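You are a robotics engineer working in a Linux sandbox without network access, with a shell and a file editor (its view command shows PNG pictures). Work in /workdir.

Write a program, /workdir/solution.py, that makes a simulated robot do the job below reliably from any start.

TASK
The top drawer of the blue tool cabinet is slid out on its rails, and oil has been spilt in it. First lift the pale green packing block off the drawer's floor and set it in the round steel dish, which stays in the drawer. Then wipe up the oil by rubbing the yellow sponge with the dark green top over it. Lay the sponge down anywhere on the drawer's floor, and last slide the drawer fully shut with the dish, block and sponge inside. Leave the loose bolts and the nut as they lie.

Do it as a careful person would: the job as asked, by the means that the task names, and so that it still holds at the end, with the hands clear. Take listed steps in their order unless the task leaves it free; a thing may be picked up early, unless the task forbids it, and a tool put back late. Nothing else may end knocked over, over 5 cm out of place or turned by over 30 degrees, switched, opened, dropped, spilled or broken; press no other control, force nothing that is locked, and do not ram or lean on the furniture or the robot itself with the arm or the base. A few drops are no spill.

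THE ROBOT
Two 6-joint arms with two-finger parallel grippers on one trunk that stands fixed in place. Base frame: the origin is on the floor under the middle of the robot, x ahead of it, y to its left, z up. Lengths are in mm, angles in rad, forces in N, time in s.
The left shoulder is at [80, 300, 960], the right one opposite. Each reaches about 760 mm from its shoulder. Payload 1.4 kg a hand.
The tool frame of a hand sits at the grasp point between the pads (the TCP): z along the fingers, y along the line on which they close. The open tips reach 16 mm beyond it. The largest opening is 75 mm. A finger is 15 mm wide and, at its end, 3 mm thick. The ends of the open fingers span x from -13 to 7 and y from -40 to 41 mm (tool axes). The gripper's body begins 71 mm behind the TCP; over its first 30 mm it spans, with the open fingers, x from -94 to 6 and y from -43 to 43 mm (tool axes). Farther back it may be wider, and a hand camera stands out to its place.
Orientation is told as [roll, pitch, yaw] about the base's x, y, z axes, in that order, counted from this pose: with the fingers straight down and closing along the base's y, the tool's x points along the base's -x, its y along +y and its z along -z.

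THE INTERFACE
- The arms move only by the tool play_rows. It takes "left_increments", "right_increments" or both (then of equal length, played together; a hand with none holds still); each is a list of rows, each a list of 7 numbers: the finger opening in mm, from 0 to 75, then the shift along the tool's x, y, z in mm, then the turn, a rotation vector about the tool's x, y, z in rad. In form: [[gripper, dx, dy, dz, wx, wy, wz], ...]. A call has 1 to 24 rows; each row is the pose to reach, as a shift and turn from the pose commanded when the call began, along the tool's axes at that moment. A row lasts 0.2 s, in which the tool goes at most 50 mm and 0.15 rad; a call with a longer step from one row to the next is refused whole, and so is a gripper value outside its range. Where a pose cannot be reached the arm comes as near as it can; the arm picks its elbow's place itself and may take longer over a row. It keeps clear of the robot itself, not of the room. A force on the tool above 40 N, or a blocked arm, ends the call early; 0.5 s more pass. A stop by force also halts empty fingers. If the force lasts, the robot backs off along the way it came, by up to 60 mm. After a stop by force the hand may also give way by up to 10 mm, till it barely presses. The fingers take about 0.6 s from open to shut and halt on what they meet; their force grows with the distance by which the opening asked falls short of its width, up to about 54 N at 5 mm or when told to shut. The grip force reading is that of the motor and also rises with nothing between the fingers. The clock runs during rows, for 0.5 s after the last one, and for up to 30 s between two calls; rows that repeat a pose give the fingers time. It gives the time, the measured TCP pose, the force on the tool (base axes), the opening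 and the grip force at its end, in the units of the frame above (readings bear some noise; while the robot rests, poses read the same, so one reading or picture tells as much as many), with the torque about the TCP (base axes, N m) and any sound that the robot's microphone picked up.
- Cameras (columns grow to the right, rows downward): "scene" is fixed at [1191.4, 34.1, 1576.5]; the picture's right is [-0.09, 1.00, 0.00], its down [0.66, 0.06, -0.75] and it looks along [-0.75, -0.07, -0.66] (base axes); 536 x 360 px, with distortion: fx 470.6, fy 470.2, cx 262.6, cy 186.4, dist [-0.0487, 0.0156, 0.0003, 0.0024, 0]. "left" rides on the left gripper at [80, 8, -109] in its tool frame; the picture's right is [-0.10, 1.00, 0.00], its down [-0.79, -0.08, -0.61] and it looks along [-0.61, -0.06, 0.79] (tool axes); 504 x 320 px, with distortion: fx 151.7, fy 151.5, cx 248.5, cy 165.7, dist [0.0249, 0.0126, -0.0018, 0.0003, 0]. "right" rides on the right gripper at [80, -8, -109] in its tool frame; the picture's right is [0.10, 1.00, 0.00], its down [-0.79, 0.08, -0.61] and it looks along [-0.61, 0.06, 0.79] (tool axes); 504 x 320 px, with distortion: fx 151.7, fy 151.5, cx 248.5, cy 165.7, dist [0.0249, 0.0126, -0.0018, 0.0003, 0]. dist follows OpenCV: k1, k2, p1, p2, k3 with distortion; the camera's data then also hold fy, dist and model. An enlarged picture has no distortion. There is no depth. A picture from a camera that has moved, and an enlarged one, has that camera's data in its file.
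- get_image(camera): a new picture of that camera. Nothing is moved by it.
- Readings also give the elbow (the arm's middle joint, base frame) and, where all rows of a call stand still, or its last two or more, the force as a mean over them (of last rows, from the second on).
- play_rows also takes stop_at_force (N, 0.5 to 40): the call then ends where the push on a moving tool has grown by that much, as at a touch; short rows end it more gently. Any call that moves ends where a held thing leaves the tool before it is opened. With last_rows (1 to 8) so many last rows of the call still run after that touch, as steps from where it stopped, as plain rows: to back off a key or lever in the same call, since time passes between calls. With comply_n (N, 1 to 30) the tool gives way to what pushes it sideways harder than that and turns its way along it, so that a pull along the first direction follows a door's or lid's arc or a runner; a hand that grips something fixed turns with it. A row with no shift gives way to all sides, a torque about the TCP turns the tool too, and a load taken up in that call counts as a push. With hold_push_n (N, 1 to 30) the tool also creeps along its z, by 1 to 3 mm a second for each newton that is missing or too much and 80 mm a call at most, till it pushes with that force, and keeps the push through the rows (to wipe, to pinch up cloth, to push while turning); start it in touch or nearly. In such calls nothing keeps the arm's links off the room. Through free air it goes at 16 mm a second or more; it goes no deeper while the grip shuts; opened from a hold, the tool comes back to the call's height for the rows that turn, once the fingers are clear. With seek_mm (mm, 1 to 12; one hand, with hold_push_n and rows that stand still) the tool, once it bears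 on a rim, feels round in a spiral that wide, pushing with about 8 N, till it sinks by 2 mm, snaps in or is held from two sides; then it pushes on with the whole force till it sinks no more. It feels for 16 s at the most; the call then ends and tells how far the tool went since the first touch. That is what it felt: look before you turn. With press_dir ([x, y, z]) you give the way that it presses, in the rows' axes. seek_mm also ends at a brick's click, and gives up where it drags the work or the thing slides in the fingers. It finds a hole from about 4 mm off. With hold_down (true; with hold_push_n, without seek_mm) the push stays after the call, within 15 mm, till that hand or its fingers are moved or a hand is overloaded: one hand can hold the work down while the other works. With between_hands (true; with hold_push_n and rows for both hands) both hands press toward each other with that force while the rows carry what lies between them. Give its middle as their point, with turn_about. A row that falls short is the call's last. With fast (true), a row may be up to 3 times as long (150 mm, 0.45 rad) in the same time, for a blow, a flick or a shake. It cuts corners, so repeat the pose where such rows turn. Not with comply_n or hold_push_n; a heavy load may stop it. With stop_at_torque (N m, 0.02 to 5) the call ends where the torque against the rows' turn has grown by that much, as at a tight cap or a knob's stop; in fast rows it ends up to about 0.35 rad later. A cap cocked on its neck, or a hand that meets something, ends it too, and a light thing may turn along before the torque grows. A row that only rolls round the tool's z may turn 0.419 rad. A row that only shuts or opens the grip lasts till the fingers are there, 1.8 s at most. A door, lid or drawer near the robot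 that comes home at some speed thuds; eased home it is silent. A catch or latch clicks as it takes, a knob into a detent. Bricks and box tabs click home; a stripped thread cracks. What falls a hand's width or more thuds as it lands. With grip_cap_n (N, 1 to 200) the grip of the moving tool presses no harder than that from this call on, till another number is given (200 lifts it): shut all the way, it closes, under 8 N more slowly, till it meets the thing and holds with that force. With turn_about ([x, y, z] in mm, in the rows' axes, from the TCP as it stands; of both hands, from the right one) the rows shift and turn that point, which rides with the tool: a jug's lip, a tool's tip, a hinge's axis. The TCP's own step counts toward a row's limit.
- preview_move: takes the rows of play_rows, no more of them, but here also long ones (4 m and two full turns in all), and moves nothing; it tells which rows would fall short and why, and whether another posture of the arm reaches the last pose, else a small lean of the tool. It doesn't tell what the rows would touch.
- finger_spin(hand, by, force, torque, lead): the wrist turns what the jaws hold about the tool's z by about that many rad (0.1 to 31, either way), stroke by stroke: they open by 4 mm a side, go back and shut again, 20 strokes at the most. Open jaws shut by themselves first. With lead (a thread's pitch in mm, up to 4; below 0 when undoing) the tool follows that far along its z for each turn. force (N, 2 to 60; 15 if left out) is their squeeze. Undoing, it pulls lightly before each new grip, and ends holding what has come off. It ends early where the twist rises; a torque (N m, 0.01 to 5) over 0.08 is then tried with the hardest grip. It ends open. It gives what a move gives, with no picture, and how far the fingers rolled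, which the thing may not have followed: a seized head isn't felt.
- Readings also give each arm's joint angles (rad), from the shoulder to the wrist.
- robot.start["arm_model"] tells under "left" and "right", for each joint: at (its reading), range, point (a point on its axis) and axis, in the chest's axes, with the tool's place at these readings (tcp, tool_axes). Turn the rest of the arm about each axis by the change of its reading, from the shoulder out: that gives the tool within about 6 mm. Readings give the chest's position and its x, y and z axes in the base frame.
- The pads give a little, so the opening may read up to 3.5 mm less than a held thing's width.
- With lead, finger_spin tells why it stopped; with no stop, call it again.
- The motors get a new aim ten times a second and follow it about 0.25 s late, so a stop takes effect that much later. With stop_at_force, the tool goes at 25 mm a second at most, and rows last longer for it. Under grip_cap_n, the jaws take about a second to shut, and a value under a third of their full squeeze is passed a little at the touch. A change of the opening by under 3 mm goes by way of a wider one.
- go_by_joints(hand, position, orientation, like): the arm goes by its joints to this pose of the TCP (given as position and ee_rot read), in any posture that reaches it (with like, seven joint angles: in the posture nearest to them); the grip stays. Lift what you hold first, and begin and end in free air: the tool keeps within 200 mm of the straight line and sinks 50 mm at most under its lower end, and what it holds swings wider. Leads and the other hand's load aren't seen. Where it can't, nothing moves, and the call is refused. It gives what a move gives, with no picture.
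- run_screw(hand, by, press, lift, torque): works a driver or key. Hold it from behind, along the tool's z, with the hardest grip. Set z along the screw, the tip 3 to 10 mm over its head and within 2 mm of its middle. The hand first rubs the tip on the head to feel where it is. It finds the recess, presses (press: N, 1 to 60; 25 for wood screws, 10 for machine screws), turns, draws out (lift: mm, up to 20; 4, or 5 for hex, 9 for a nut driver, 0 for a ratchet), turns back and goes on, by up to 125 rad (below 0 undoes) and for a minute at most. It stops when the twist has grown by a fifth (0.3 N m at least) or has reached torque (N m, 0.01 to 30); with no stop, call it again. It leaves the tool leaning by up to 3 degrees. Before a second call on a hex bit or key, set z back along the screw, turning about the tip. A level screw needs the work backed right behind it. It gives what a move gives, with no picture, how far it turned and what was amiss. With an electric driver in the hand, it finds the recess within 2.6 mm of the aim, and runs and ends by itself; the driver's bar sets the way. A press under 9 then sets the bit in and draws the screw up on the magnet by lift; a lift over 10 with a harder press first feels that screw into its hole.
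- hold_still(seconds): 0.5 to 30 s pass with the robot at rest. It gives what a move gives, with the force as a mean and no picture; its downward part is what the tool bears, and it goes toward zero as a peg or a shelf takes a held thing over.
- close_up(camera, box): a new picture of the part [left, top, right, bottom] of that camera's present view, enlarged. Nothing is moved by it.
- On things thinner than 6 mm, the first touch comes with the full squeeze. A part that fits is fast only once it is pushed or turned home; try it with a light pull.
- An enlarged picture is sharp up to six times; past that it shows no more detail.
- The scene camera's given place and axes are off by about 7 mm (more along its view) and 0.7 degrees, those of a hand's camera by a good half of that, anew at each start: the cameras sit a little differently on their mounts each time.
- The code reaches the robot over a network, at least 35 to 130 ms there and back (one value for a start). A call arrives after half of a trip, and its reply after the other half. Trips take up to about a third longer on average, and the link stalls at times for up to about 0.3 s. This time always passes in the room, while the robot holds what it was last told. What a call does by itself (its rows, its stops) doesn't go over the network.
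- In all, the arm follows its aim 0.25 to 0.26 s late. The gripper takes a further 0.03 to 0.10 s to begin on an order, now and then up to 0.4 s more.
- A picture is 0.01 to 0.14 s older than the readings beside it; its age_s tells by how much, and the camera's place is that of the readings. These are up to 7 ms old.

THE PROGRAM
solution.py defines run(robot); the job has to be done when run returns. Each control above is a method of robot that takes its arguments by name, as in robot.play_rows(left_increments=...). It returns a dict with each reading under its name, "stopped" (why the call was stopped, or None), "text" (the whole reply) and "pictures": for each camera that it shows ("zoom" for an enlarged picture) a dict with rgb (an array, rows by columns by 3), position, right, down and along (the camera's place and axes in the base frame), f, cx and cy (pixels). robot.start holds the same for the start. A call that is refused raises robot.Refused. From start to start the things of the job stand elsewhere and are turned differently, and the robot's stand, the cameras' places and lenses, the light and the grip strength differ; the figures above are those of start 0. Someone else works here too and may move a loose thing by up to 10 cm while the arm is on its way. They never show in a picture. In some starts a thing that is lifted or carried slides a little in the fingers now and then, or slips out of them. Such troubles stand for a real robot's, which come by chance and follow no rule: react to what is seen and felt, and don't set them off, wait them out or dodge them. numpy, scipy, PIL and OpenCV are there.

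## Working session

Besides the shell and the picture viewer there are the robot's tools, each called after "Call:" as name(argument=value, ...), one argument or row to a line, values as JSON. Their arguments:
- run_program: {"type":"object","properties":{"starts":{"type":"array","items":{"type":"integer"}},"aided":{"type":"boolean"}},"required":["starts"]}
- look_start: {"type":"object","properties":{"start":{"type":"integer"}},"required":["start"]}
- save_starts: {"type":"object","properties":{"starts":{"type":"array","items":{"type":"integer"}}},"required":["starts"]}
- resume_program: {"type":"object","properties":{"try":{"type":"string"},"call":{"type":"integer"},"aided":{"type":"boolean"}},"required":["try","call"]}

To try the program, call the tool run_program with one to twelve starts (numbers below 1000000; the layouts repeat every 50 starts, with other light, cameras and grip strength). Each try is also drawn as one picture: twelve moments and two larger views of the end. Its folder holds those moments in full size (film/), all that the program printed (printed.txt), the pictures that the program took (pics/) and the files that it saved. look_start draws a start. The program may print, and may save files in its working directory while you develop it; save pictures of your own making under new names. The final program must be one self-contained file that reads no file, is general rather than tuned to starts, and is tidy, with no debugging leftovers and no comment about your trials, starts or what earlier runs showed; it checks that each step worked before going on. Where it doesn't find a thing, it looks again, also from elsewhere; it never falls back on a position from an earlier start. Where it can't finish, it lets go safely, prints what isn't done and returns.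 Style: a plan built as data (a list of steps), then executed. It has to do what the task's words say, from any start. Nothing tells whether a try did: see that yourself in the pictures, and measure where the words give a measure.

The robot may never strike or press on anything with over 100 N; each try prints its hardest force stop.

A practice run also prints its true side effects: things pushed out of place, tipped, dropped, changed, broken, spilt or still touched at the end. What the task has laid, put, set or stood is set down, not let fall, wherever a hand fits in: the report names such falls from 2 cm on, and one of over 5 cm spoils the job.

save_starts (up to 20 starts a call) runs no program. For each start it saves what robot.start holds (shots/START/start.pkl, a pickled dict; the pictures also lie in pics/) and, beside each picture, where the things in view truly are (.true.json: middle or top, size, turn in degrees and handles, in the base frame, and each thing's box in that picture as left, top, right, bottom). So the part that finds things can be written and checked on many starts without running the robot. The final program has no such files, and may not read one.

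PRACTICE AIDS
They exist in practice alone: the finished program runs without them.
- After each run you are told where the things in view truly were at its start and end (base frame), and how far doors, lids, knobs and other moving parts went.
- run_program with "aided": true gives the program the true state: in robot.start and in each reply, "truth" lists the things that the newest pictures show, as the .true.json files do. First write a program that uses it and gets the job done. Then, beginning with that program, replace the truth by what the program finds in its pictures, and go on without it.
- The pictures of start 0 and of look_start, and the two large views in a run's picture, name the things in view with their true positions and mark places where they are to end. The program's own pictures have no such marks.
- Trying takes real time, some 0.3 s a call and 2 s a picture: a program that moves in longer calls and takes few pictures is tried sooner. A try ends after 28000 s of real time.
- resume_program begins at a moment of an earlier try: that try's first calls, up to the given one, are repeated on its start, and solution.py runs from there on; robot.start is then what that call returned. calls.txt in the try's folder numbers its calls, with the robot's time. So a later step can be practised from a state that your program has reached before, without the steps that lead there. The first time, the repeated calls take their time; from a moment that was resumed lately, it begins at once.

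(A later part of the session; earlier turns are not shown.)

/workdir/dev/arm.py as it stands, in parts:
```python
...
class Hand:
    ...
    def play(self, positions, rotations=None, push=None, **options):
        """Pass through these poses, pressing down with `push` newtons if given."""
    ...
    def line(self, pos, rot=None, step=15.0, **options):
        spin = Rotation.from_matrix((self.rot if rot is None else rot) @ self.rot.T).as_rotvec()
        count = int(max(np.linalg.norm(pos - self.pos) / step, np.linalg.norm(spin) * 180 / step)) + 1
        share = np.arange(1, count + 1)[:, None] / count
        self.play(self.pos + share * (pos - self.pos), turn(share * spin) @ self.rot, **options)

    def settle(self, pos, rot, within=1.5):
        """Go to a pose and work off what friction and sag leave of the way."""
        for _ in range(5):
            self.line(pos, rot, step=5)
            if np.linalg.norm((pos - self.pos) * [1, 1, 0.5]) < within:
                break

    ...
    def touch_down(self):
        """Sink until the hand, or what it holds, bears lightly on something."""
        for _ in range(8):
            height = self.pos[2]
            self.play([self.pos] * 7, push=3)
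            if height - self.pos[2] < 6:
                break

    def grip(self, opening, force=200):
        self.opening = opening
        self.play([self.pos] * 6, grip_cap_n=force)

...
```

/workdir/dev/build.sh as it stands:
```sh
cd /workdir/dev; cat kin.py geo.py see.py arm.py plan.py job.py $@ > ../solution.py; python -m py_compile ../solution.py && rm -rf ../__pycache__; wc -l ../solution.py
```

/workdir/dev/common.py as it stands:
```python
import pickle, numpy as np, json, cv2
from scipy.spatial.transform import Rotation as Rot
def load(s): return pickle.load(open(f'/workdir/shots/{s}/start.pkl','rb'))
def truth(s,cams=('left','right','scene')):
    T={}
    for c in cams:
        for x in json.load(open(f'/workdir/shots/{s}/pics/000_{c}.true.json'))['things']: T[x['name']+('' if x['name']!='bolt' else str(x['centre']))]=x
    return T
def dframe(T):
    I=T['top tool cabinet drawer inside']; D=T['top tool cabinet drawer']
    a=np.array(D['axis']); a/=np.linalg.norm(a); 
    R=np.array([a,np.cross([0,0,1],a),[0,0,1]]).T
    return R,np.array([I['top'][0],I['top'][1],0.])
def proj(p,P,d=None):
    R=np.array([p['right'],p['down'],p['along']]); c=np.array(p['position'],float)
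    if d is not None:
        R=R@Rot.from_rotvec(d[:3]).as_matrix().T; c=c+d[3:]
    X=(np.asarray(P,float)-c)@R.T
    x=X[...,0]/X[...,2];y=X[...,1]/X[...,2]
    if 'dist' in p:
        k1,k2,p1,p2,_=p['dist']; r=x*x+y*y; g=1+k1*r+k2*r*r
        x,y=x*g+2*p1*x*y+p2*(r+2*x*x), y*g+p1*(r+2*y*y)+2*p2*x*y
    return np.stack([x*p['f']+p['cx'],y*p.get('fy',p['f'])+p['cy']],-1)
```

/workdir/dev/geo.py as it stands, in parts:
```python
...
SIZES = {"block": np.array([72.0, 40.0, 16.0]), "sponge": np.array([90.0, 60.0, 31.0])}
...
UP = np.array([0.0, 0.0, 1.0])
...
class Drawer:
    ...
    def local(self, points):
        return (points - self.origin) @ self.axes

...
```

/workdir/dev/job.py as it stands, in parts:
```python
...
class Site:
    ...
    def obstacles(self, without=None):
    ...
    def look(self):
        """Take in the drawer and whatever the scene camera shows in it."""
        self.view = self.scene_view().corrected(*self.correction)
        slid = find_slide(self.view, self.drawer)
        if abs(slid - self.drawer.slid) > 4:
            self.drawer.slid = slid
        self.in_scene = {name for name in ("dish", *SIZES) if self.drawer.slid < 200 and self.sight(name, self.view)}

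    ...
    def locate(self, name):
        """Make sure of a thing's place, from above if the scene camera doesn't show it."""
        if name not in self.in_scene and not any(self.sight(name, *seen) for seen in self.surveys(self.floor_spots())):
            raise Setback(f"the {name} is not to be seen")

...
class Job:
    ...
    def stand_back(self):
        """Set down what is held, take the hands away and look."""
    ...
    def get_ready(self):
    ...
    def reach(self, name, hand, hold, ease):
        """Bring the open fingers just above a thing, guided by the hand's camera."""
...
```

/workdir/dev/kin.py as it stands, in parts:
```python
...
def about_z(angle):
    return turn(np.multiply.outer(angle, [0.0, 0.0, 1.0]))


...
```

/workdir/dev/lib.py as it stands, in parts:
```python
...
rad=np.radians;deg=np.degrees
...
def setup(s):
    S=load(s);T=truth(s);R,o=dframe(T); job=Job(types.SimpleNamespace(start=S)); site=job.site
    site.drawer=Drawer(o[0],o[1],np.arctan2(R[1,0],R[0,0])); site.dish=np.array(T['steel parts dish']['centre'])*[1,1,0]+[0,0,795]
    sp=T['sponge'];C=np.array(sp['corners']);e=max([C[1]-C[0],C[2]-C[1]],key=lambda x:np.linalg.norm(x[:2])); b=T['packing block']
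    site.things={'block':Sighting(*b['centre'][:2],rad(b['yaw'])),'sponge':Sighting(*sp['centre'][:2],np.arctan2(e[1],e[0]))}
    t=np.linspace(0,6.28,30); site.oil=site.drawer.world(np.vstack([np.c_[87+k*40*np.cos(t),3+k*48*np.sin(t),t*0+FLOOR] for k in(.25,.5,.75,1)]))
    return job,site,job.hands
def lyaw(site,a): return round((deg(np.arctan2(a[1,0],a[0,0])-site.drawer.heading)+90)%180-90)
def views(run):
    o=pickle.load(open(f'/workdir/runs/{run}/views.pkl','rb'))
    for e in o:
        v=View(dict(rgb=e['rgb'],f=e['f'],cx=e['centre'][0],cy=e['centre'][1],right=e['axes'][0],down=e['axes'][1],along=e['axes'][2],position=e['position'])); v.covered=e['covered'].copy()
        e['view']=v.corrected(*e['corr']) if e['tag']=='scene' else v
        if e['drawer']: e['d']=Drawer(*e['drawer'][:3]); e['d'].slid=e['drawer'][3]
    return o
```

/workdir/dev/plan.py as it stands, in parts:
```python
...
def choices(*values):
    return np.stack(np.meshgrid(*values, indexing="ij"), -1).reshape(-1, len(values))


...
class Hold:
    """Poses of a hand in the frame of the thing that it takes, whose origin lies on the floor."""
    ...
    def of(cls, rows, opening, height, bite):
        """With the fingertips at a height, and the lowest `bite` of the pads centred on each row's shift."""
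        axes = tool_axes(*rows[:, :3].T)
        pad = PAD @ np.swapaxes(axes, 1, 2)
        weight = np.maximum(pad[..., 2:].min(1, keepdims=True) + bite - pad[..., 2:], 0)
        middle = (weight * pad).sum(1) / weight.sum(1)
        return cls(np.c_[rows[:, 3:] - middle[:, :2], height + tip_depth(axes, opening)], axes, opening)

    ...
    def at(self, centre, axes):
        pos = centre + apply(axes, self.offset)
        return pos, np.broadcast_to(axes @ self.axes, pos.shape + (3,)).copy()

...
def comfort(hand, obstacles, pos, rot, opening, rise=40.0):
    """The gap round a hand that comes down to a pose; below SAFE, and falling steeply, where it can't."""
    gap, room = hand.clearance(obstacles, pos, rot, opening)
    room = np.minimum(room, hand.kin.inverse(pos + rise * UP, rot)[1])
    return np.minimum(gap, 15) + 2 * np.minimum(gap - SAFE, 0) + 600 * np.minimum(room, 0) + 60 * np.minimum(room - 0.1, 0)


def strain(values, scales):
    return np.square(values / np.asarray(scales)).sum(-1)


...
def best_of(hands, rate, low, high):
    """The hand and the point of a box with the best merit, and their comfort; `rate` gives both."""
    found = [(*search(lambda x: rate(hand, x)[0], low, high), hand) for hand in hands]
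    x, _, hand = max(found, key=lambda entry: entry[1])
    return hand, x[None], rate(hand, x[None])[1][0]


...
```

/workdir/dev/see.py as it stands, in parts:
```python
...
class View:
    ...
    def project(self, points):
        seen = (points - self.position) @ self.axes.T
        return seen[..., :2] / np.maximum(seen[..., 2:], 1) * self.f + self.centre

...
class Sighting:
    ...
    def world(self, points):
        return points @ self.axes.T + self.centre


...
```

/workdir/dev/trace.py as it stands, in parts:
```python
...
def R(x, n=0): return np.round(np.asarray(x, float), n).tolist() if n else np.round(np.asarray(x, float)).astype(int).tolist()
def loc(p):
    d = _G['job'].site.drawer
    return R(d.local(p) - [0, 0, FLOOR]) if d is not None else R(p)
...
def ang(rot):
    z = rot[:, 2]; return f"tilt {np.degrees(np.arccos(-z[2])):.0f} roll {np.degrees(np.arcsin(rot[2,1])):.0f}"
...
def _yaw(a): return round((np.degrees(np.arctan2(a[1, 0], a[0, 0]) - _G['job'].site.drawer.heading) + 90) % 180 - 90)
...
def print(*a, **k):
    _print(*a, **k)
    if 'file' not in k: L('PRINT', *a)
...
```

Call:
resume_program(
  try="027_start12",
  call=206,
  aided=true,
)

```text
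start 12: the program ran to its end; ended at 406 s after 12 calls; force stops 0; side effects: sponge was let fall 5 cm into its place; picture: runs/029_start12/film.png
truly, at the start (base frame, mm): packing block middle [461.0, 141.0, 803.0], turned 148.0 degrees; steel parts dish middle [513.0, 303.0, 816.0], turned -109.0 degrees; sponge middle [569.0, -152.0, 811.0]; top tool cabinet drawer inside top [606.0, 90.0, 795.0], turned -90.0 degrees; top tool cabinet drawer middle [505.0, 90.0, 838.0], slid to 375.0 (shut 0.0, open 375.0); bolt middle [682.0, 180.0, 803.0], turned -86.0 degrees; nut middle [669.0, 41.0, 799.0], turned -70.0 degrees; bolt middle [667.0, -125.0, 803.0], turned -61.0 degrees; index card middle [880.0, 250.0, 961.0], turned -90.0 degrees
truly, at the end (base frame, mm): packing block middle [518.0, 304.0, 817.0], turned -124.0 degrees; steel parts dish middle [514.0, 303.0, 816.0], turned -109.0 degrees; sponge middle [640.0, 194.0, 815.0]; top tool cabinet drawer inside top [607.0, 90.0, 795.0], turned -90.0 degrees; top tool cabinet drawer middle [506.0, 90.0, 838.0], slid to 374.4 (shut 0.0, open 375.0)
truly, parts that move: top tool cabinet drawer slides from 0 (shut) to 375 (open) mm: 375 at the start, 374.4 to 375 on the way, 374.4 at the end; second tool cabinet drawer slides from 0 (shut) to 375 (open) mm: 0 at the start, 0 to 0 on the way, 0 at the end; third tool cabinet drawer slides from 0 (shut) to 375 (open) mm: 0 at the start, 0 to 0 on the way, 0 at the end
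1 [602.0, 149.0, 811.0]
2 [600.0, 149.0, 814.0]
3 [613.0, 148.0, 839.0]
4 [640.0, 194.0, 815.0]
```

```bash
cd /workdir/dev; python - <<'E'
import cv2,numpy as np
cv2.imwrite('v.png',np.hstack([cv2.resize(cv2.imread(f'/workdir/runs/029_start12/x{k}.png')[40:,110:390],(448,448)) for k in (1,2,3)]))
E
```

```text
(no output)
```

View /workdir/dev/v.png

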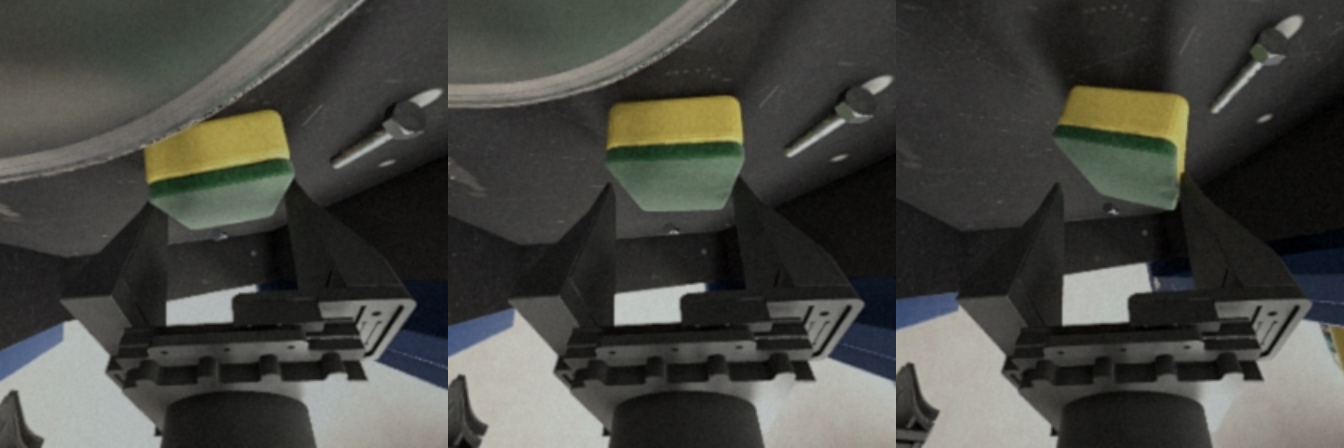

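```bash
cd /workdir; cat > solution.py <<'E'
import numpy as np
def run(robot):
    def T(k):
        r=robot.get_image(camera='scene'); t={t['name']:t for t in r['truth']}.get('sponge'); print(k,t and np.round(t['centre']).tolist(),end='; ')
    def go(d,n,**k):
        r=robot.play_rows(left_increments=[[75,*(np.array(d)*(i+1)/n).tolist(),0,0,0] for i in range(n)],**k); print(np.round(r['left_position']).tolist(),end=' ')
    go([0,0,0],6,grip_cap_n=200); T(0)
    go([0,0,-25],5); T(1)
    go([0,0,-20],5); T(2)
    go([0,0,-20],5); T(3)
E
```

```text
(no output)
```

Call:
resume_program(
  try="027_start12",
  call=206,
  aided=true,
)

```text
start 12: the program ran to its end; ended at 401 s after 8 calls; force stops 0; side effects: none; picture: runs/030_start12/film.png
truly, at the start (base frame, mm): packing block middle [461.0, 141.0, 803.0], turned 148.0 degrees; steel parts dish middle [513.0, 303.0, 816.0], turned -109.0 degrees; sponge middle [569.0, -152.0, 811.0]; top tool cabinet drawer inside top [606.0, 90.0, 795.0], turned -90.0 degrees; top tool cabinet drawer middle [505.0, 90.0, 838.0], slid to 375.0 (shut 0.0, open 375.0); bolt middle [682.0, 180.0, 803.0], turned -86.0 degrees; nut middle [669.0, 41.0, 799.0], turned -70.0 degrees; bolt middle [667.0, -125.0, 803.0], turned -61.0 degrees; index card middle [880.0, 250.0, 961.0], turned -90.0 degrees
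truly, at the end (base frame, mm): packing block middle [518.0, 304.0, 817.0], turned -124.0 degrees; steel parts dish middle [514.0, 303.0, 816.0], turned -109.0 degrees; sponge middle [598.0, 151.0, 811.0]; top tool cabinet drawer inside top [607.0, 90.0, 795.0], turned -90.0 degrees; top tool cabinet drawer middle [506.0, 90.0, 838.0], slid to 374.4 (shut 0.0, open 375.0); bolt middle [683.0, 179.0, 803.0], turned -86.0 degrees; nut middle [669.0, 41.0, 799.0], turned -70.0 degrees; bolt middle [668.0, -125.0, 803.0], turned -61.0 degrees; index card middle [880.0, 250.0, 961.0], turned -90.0 degrees; second tool cabinet drawer middle [880.0, 90.0, 687.0], slid to 0.0 (shut 0.0, open 375.0); plastic cup middle [890.0, 50.0, 1010.0], turned -90.0 degrees; third tool cabinet drawer middle [880.0, 90.0, 536.0], slid to 0.0 (shut 0.0, open 375.0)
truly, parts that move: top tool cabinet drawer slides from 0 (shut) to 375 (open) mm: 375 at the start, 374.4 to 375 on the way, 374.4 at the end; second tool cabinet drawer slides from 0 (shut) to 375 (open) mm: 0 at the start, 0 to 0 on the way, 0 at the end; third tool cabinet drawer slides from 0 (shut) to 375 (open) mm: 0 at the start, 0 to 0 on the way, 0 at the end
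[600.0, 151.0, 827.0] 0 [602.0, 149.0, 811.0]; [589.0, 163.0, 820.0] 1 [599.0, 150.0, 811.0]; [583.0, 175.0, 834.0] 2 [598.0, 151.0, 811.0]; [579.0, 188.0, 851.0] 3 [598.0, 151.0, 811.0];
```

```bash
cd /workdir/dev; export OMP_NUM_THREADS=1; cat > h1.py <<'E'
from lib import *
class Fl:
    def posts(s,d): return [(*d.world([u,v,0])[:2],r,12.) for u,v,r in((-76,-90,32),(-62,215,32),(-63,49,11))]
rows=choices([-.15,0,.15,np.pi-.15,np.pi,np.pi+.15],np.linspace(-1.0,1.0,21),[-.26,-.13,0,.13,.26],[-20,-10,0,10,20],[0])
holds=Hold.of(rows,OPEN,4,24)
for s in eval(sys.argv[1]):
    job,site,H=setup(s); site.floor=Fl(); site.things['block'].centre=site.dish; b=site.things['sponge']; ob=site.obstacles('sponge'); d=site.drawer
    def e(c,a): return max(comfort(h,ob,*holds.at(c,a),OPEN,25).max() for h in H)
    win=''.join('#' if e(b.centre,about_z(rad(k))@b.axes)>=5 else '.' for k in range(-90,90,10))
    best=None
    for r in (0,20,40,60,80,110,140,180):
        cs=[(e(b.centre+d.axes@[r*np.cos(a),r*np.sin(a),0],b.axes),round(deg(a))) for a in (rad([-180,-150,-120,-90,-60,-30]) if r else [0])]
        if max(cs)[0]>=6: best=(r,max(cs)[1]); break
    print(s,d.local(b.centre)[:2].round().astype(int).tolist(),lyaw(site,b.axes),win[:9]+'|'+win[9:],best,flush=True)
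E
(timeout 570 python h1.py 'range(0,50,2)' > a.txt 2>&1 &) ; timeout 570 python h1.py 'range(1,50,2)' > b.txt 2>&1; sleep 10; cat a.txt b.txt | sort -n
```

```text
0 [58, 141] 55 ##....###|..####### (20, -90)
1 [159, 200] 33 .........|......... (110, -30)
2 [69, 229] 47 #########|######### (0, 0)
3 [83, 131] -77 ..#######|#####.... (0, 0)
4 [71, 117] 80 .........|.######.. (20, -30)
5 [80, 186] 60 .........|.######## (20, -30)
6 [111, 228] -77 .....####|###...... (0, 0)
7 [105, 165] -5 #####....|........# (80, -150)
8 [132, 222] -16 .........|......... (110, -150)
9 [167, 201] -74 .........|......... (60, -180)
10 [75, 239] 47 ##.....##|######### (0, 0)
11 [123, 177] 45 .........|...#..... (110, -90)
12 [37, 242] -63 #..######|######### (0, 0)
13 [59, 184] 81 .........|.#######. (20, -30)
14 [131, 129] 31 #........|.######## (60, -150)
15 [74, 139] -81 ..###.###|######... (0, 0)
16 [74, 203] 11 #####....|......### (60, -150)
17 [52, 210] 71 .........|...###### (60, -30)
18 [127, 256] 62 .........|......... (110, -90)
19 [117, 216] 22 #........|.....###. (140, -90)
20 [84, 220] 57 .........|...#####. (110, -90)
21 [37, 125] 25 #########|###..#### (0, 0)
22 [83, 166] 4 ######...|......### (60, -180)
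23 [91, 217] 4 #####....|.......## (80, -150)
24 [84, 135] -18 ########.|.......## (40, -180)
25 [128, 114] -31 #######..|.......## (60, -180)
26 [34, 225] 61 #########|######### (0, 0)
27 [48, 242] 51 #########|######### (0, 0)
28 [39, 231] -80 #########|######### (0, 0)
29 [96, 266] 27 ##.......|..####### (60, -150)
30 [129, 205] 66 .........|......... (60, -120)
31 [116, 249] 6 .........|.......## (180, -30)
32 [54, 183] -54 ......###|####..... (0, 0)
33 [118, 162] 5 ####.....|.....#### (110, -150)
34 [55, 221] -64 #########|######### (0, 0)
35 [139, 140] 61 #########|######### (0, 0)
36 [54, 164] 77 ....##...|######### (0, 0)
37 [133, 255] 55 .........|......... (140, -90)
38 [115, 216] 51 .........|.#######. (20, -30)
39 [120, 203] 12 ###......|.....#### (110, -150)
40 [129, 230] 0 ###......|......### (110, -150)
41 [174, 223] 72 .........|......... (40, -180)
42 [62, 184] -71 .......##|#####.... (0, 0)
43 [132, 255] 32 .........|......... (140, -30)
44 [48, 168] 22 ######...|.......## (40, -120)
45 [47, 150] -29 ..#######|##....... (0, 0)
46 [61, 134] 43 ###....##|##.###### (0, 0)
47 [52, 181] -55 ......###|####..... (0, 0)
48 [133, 191] -80 .........|......... (20, -180)
49 [66, 146] -61 ###.#####|####..... (0, 0)
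```

```bash
cd /workdir/dev; cat > e15.py <<'E'

def run(robot):
    job = Job(robot); job.get_ready(); site = job.site; site.look(); d = site.drawer
    def T():
        t = {t['name']: t for t in robot.get_image(camera=job.hand.side)['truth']}.get('sponge'); return np.array(t['centre']) @ d.axes if t else np.full(3, -999.)
    def direction():
        u, v, _ = d.local(site.things['sponge'].centre); goal = np.array([60, 20, 0]) if v > 130 else np.array([100, 230, 0]); w = goal - [u, v, 0]; return d.axes @ w / np.linalg.norm(w)
    def press(opening, push, step):
        site.locate('sponge'); s = site.things['sponge']; w = direction(); back = -10 * w @ s.axes
        holds = lambda x: Hold.of(np.c_[x, np.tile(back[:2], (len(x), 1))], opening, 17, 2)
        def rate(hand, x):
            ob = site.obstacles('sponge'); e = np.min([comfort(hand, ob, *holds(x).at(s.centre + k * w, s.axes), 45) for k in (0, 50, 100)], 0)
            return e - strain(x[:, 1:], [0.5, 0.3 if opening < 5 else 0.1]), e
        span = np.array([np.pi, 1.0, 0.5]); hand, x, e = best_of(job.hands[1:], rate, -span, span)
        pos, rot = job.reach('sponge', hand, holds(x)[0], max(e, 4)); hand.grip(opening); out = []
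        hand.settle(pos + 18 * UP, rot, 2); hand.touch_down(); hand.play([hand.pos] * 8, push=push); rel = T() - hand.pos @ d.axes; p0 = hand.pos.copy()
        try:
          for k in range(8):
            hand.line(hand.pos + 20 * w, rot, step=step + 0.01, push=push); t = T(); slip = (hand.pos @ d.axes + rel - t)[:2] @ (w @ d.axes)[:2]; gone = (hand.pos - p0) @ w
            out.append(f'{gone:.0f}:{slip:.0f}/{hand.pos[2] - p0[2]:.0f}')
            if gone > 95 or abs(slip) > 22: break
        except Setback as e: out.append('BLOCK')
        hand.line(hand.pos - 30 * hand.rot[:, 2] + 20 * UP, step=5); job.stand_back(); print(opening, push, step, R(w @ d.axes, 1)[:2], ang(rot), *out)
    def shove(length):
        site.locate('sponge'); s = site.things['sponge']; w = direction(); lw = w @ s.axes; back = -lw * (np.abs(lw) @ SIZES['sponge'] / 2 + 16)
        holds = lambda x: Hold.of(np.c_[x, np.tile(back[:2], (len(x), 1))], 0.0, 8, 22)
        def rate(hand, x):
            ob = site.obstacles('sponge'); e = np.min([comfort(hand, ob, *holds(x).at(s.centre + k * w, s.axes), 0.0) for k in (0, 50, 100)], 0)
            return e - strain(x[:, 1:], [0.5, 0.2]) - 10 * (1 - np.abs(holds(x).axes[:, :, 1] @ lw)), e
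        span = np.array([np.pi, 1.0, 0.5]); hand, x, e = best_of(job.hands[1:], rate, -span, span); c0, y0 = s.centre, _yaw(s.axes)
        pos, rot = job.reach('sponge', hand, holds(x)[0], max(e, 4)); hand.grip(0.0); hand.line(pos + 8 * UP, rot, step=5); hand.settle(pos, rot, 2); zs = []
        for k in (1, 2, 3): hand.line(pos + (length + 12) * k / 3 * w, rot, step=4); zs.append(round(hand.pos[2] - pos[2]))
        hand.line(hand.pos - 15 * w, step=5); job.stand_back(); site.locate('sponge'); s = site.things['sponge']; m = s.centre - c0
        print('shove', loc(c0)[:2], R(w @ d.axes, 1)[:2], f'e{e:.0f}', ang(rot), 'az', _yaw(rot[:, [2, 1, 0]]), 'moved', R([m @ w, np.cross(w, m)[2]]), 'yaw', y0, _yaw(s.axes), zs)
    v = d.local(site.things['sponge'].centre)
    acts = [(shove, (80,))] * 8 if v[0] < 100 else [(press, a) for a in [(30., 6, 4), (30., 6, 4), (0., 6, 4), (0., 6, 4), (30., 10, 4), (30., 10, 4), (30., 3, 4), (30., 3, 4), (30., 6, 2), (30., 6, 2)]]
    for f, a in acts:
        try: f(*a)
        except Setback as e: print(str(e)[:60]); job.stand_back()
E
sh build.sh trace.py e15.py
```

```text
1464 ../solution.py
```

Call:
run_program(
  starts=[39,22,20],
  aided=true,
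)

```text
start 39: the program ran to its end; ended at 481 s after 349 calls; force stops 0; side effects: none; picture: runs/031_start39/film.png
truly, at the start (base frame, mm): packing block middle [436.0, -53.0, 803.0], turned 15.0 degrees; steel parts dish middle [387.0, 120.0, 816.0], turned 34.0 degrees; sponge middle [636.0, -231.0, 811.0]; top tool cabinet drawer inside top [577.0, -3.0, 795.0], turned -45.0 degrees; top tool cabinet drawer middle [506.0, -74.0, 838.0], slid to 375.0 (shut 0.0, open 375.0); index card middle [658.0, 304.0, 961.0], turned -45.0 degrees; rubber stamp middle [707.0, 467.0, 997.0], turned -45.0 degrees
truly, at the end (base frame, mm): packing block middle [438.0, -52.0, 803.0], turned 15.0 degrees; steel parts dish middle [388.0, 121.0, 816.0], turned 34.0 degrees; sponge middle [592.0, -138.0, 811.0]; top tool cabinet drawer inside top [579.0, -1.0, 795.0], turned -45.0 degrees; top tool cabinet drawer middle [507.0, -72.0, 838.0], slid to 372.9 (shut 0.0, open 375.0); index card middle [658.0, 304.0, 961.0], turned -45.0 degrees; rubber stamp middle [707.0, 467.0, 997.0], turned -45.0 degrees; bolt middle [570.0, 116.0, 803.0], turned -41.0 degrees
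truly, parts that move: top tool cabinet drawer slides from 0 (shut) to 375 (open) mm: 375 at the start, 372.8 to 375 on the way, 372.9 at the end; second tool cabinet drawer slides from 0 (shut) to 375 (open) mm: 0 at the start, 0 to 0 on the way, 0 at the end
30.0 6 4 [-0.3, -0.9] tilt 38 roll 0 8:7/1 15:12/-0 30:14/-1 43:15/-2 67:17/-3 90:18/-3 110:20/-4
30.0 6 4 [0.0, 1.0] tilt 36 roll 1 10:5/-3 26:6/-3 47:6/-3 68:8/-4 87:9/-4 107:10/-4
0.0 6 4 [-0.3, -1.0] tilt 22 roll -15 10:7/0 18:12/-1 29:15/-3 46:16/-4 67:17/-5 91:18/-5 112:20/-6
0.0 6 4 [0.1, 1.0] tilt 22 roll -14 10:6/-3 27:10/-4 45:11/-4 65:12/-4 84:13/-5 105:15/-5
30.0 10 4 [-0.3, -1.0] tilt 38 roll 1 9:7/-1 15:12/-2 21:16/-4 35:18/-4 55:19/-4 78:22/-4 100:26/-4
30.0 10 4 [0.2, 1.0] tilt 39 roll 1 8:6/-3 20:9/-4 37:9/-5 55:11/-5 74:12/-5 95:14/-6 111:17/-7
30.0 3 4 [-0.2, -1.0] tilt 40 roll 1 8:8/-0 16:13/-1 29:15/-1 49:17/-2 72:17/-2 93:20/-3 112:21/-3
30.0 3 4 [0.1, 1.0] tilt 34 roll 1 10:6/-2 26:8/-2 45:9/-2 66:10/-2 86:11/-2 106:13/-3
30.0 6 2 [-0.3, -1.0] tilt 36 roll 1 8:7/-2 14:11/-3 24:15/-4 45:15/-3 66:17/-4 88:18/-4 108:20/-4
30.0 6 2 [0.1, 1.0] tilt 32 roll 1 8:7/-3 18:9/-4 37:11/-4 58:11/-4 79:13/-4 98:14/-5

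start 22: the program ran to its end; ended at 327 s after 192 calls; force stops 0; side effects: none; picture: runs/031_start22/film.png
truly, at the start (base frame, mm): packing block middle [421.0, -61.0, 803.0], turned 128.0 degrees; steel parts dish middle [341.0, 72.0, 816.0], turned 42.0 degrees; sponge middle [636.0, -179.0, 811.0]; top tool cabinet drawer inside top [577.0, -3.0, 795.0], turned -45.0 degrees; top tool cabinet drawer middle [506.0, -74.0, 838.0], slid to 375.0 (shut 0.0, open 375.0); bolt middle [568.0, 115.0, 803.0], turned -41.0 degrees; index card middle [658.0, 304.0, 961.0], turned -45.0 degrees; rubber stamp middle [707.0, 467.0, 997.0], turned -45.0 degrees
truly, at the end (base frame, mm): packing block middle [421.0, -61.0, 803.0], turned 128.0 degrees; steel parts dish middle [341.0, 72.0, 816.0], turned 42.0 degrees; sponge middle [632.0, -167.0, 811.0]; top tool cabinet drawer inside top [577.0, -3.0, 795.0], turned -45.0 degrees; top tool cabinet drawer middle [506.0, -74.0, 838.0], slid to 375.0 (shut 0.0, open 375.0); index card middle [658.0, 304.0, 961.0], turned -45.0 degrees; rubber stamp middle [707.0, 467.0, 997.0], turned -45.0 degrees; bolt middle [568.0, 114.0, 803.0], turned -41.0 degrees
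truly, parts that move: top tool cabinet drawer slides from 0 (shut) to 375 (open) mm: 375 at the start, 375 to 375 on the way, 375 at the end
shove [85, 165] [-0.2, -1.0] e15 tilt 42 roll 6 az -58 moved [80, -12] yaw 4 -21 [-6, -3, -2]
shove [60, 88] [0.3, 1.0] e15 tilt 35 roll -0 az -53 moved [74, -2] yaw -21 -25 [-6, -1, -1]
shove [82, 158] [-0.2, -1.0] e15 tilt 41 roll 2 az -60 moved [70, -20] yaw -25 -73 [-8, -4, -2]
shove [51, 92] [0.3, 0.9] e15 tilt 35 roll 2 az -44 moved [73, 7] yaw -73 -63 [-5, -7, -4]
shove [69, 163] [-0.1, -1.0] e15 tilt 46 roll 1 az -51 moved [87, 13] yaw -63 -48 [-5, -3, -1]
shove [76, 76] [0.2, 1.0] e15 tilt 32 roll -0 az -56 moved [66, 0] yaw -48 -45 [-2, 0, 0]
shove [87, 141] [-0.2, -1.0] e15 tilt 40 roll 1 az -66 moved [65, -21] yaw -45 -81 [-12, -3, 0]
shove [52, 82] [0.3, 1.0] e15 tilt 34 roll 2 az -44 moved [77, -3] yaw -81 -83 [-3, -6, -3]

start 20: the program ran to its end; ended at 196 s after 98 calls; force stops 0; side effects: sponge was laid on the spill, not wiped over it; shim block was dragged, not carried; picture: runs/031_start20/film.png
truly, at the start (base frame, mm): packing block middle [430.0, 7.0, 803.0], turned 54.0 degrees; steel parts dish middle [403.0, 177.0, 816.0], turned -138.0 degrees; sponge middle [673.0, -147.0, 811.0]; top tool cabinet drawer inside top [577.0, 68.0, 795.0], turned -45.0 degrees; top tool cabinet drawer middle [506.0, -3.0, 838.0], slid to 375.0 (shut 0.0, open 375.0); bolt middle [568.0, 185.0, 803.0], turned -41.0 degrees; nut middle [656.0, 78.0, 799.0], turned -25.0 degrees; index card middle [658.0, 375.0, 961.0], turned -45.0 degrees; second tool cabinet drawer middle [771.0, 262.0, 687.0], slid to 0.0 (shut 0.0, open 375.0); plastic cup middle [806.0, 240.0, 1010.0], turned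 -45.0 degrees
truly, at the end (base frame, mm): packing block middle [475.0, 52.0, 803.0], turned 54.0 degrees; steel parts dish middle [448.0, 222.0, 816.0], turned -138.0 degrees; sponge middle [718.0, -102.0, 811.0]; top tool cabinet drawer inside top [622.0, 113.0, 795.0], turned -45.0 degrees; top tool cabinet drawer middle [551.0, 42.0, 838.0], slid to 311.2 (shut 0.0, open 375.0); index card middle [658.0, 375.0, 961.0], turned -45.0 degrees; bolt middle [613.0, 230.0, 803.0], turned -41.0 degrees
truly, parts that move: top tool cabinet drawer slides from 0 (shut) to 375 (open) mm: 375 at the start, 309.7 to 375 on the way, 311.2 at the end; second tool cabinet drawer slides from 0 (shut) to 375 (open) mm: 0 at the start, 0 to 0 on the way, 0 at the end
the right arm stopped: stopped in row 5 (right hand): the ar
the right arm stopped: stopped in row 10 (right hand): the a
the hand's camera doesn't show the sponge
the hand's camera doesn't show the sponge
the hand's camera doesn't show the sponge
the hand's camera doesn't show the sponge
the hand's camera doesn't show the sponge
the hand's camera doesn't show the sponge
```

```bash
cd /workdir/dev; export OMP_NUM_THREADS=1; cp see.py old/see4.py; cp job.py old/job4.py; cp plan.py old/plan4.py; cp arm.py old/arm4.py; cat > g6.py <<'E'
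from lib import *
ims=[]
for run,idx in (('027_start0',(19,20,31,33)),('027_start39',(18,20,21,23)),('027_start12',(12,17)),('022_start26',(19,20)),('021_start8',(16,4)),('022_start27',(5,))):
    V=views(run)
    for i in idx:
        e=V[i]; v=e['view']; tint=v.blue+0.61*v.green
        yellow=(v.blue<-0.4)&(v.green>-0.45)&(v.light>14)
        green=(v.blue<-0.15*v.green)&(v.light>14)&(v.green>np.clip(9/(v.light+8),0.1,0.15))
        im=v.rgb.copy(); m=cv2.morphologyEx((yellow|green).astype(np.uint8),cv2.MORPH_CLOSE,np.ones((3,3))); m=cv2.morphologyEx(m,cv2.MORPH_OPEN,np.ones((3,3)))>0
        im[m&~ndimage.binary_erosion(m)]=(255,0,0)
        c=v.project(e['things']['sponge'][0]+15*UP).astype(int); r=50 if e['tag']=='scene' else 75; c=np.clip(c,r,np.array(im.shape[1::-1])-r)
        ims.append(cv2.resize(im[c[1]-r:c[1]+r,c[0]-r:c[0]+r,::-1],(270,270),interpolation=0))
cv2.imwrite('v.png',np.vstack([np.hstack(ims[k:k+5]) for k in (0,5,10)]))
E
python g6.py
```

```text
Traceback (most recent call last):
  File "/workdir/dev/g6.py", line 11, in <module>
    c=v.project(e['things']['sponge'][0]+15*UP).astype(int); r=50 if e['tag']=='scene' else 75; c=np.clip(c,r,np.array(im.shape[1::-1])-r)
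                ~~~~~~~~~~~^^^^^^^^^^
KeyError: 'sponge'
```

View /workdir/dev/v.png

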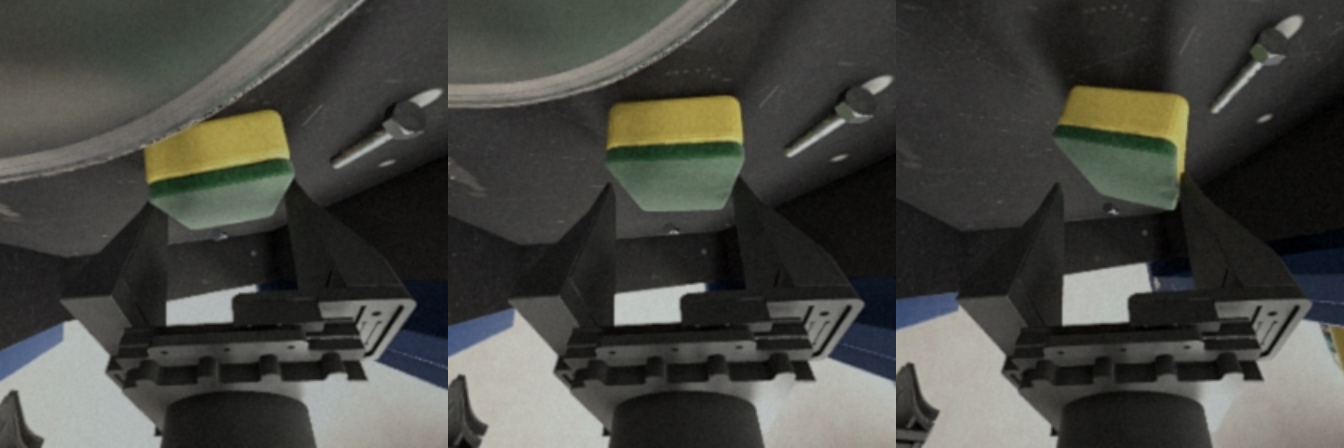

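```bash
cd /workdir/dev; export OMP_NUM_THREADS=1; sed -i "s/('021_start8',(16,4))/('021_start8',(16,5))/; s/('022_start27',(5,))/('022_start27',(9,))/" g6.py; python g6.py && echo ok
```

```text
ok
```

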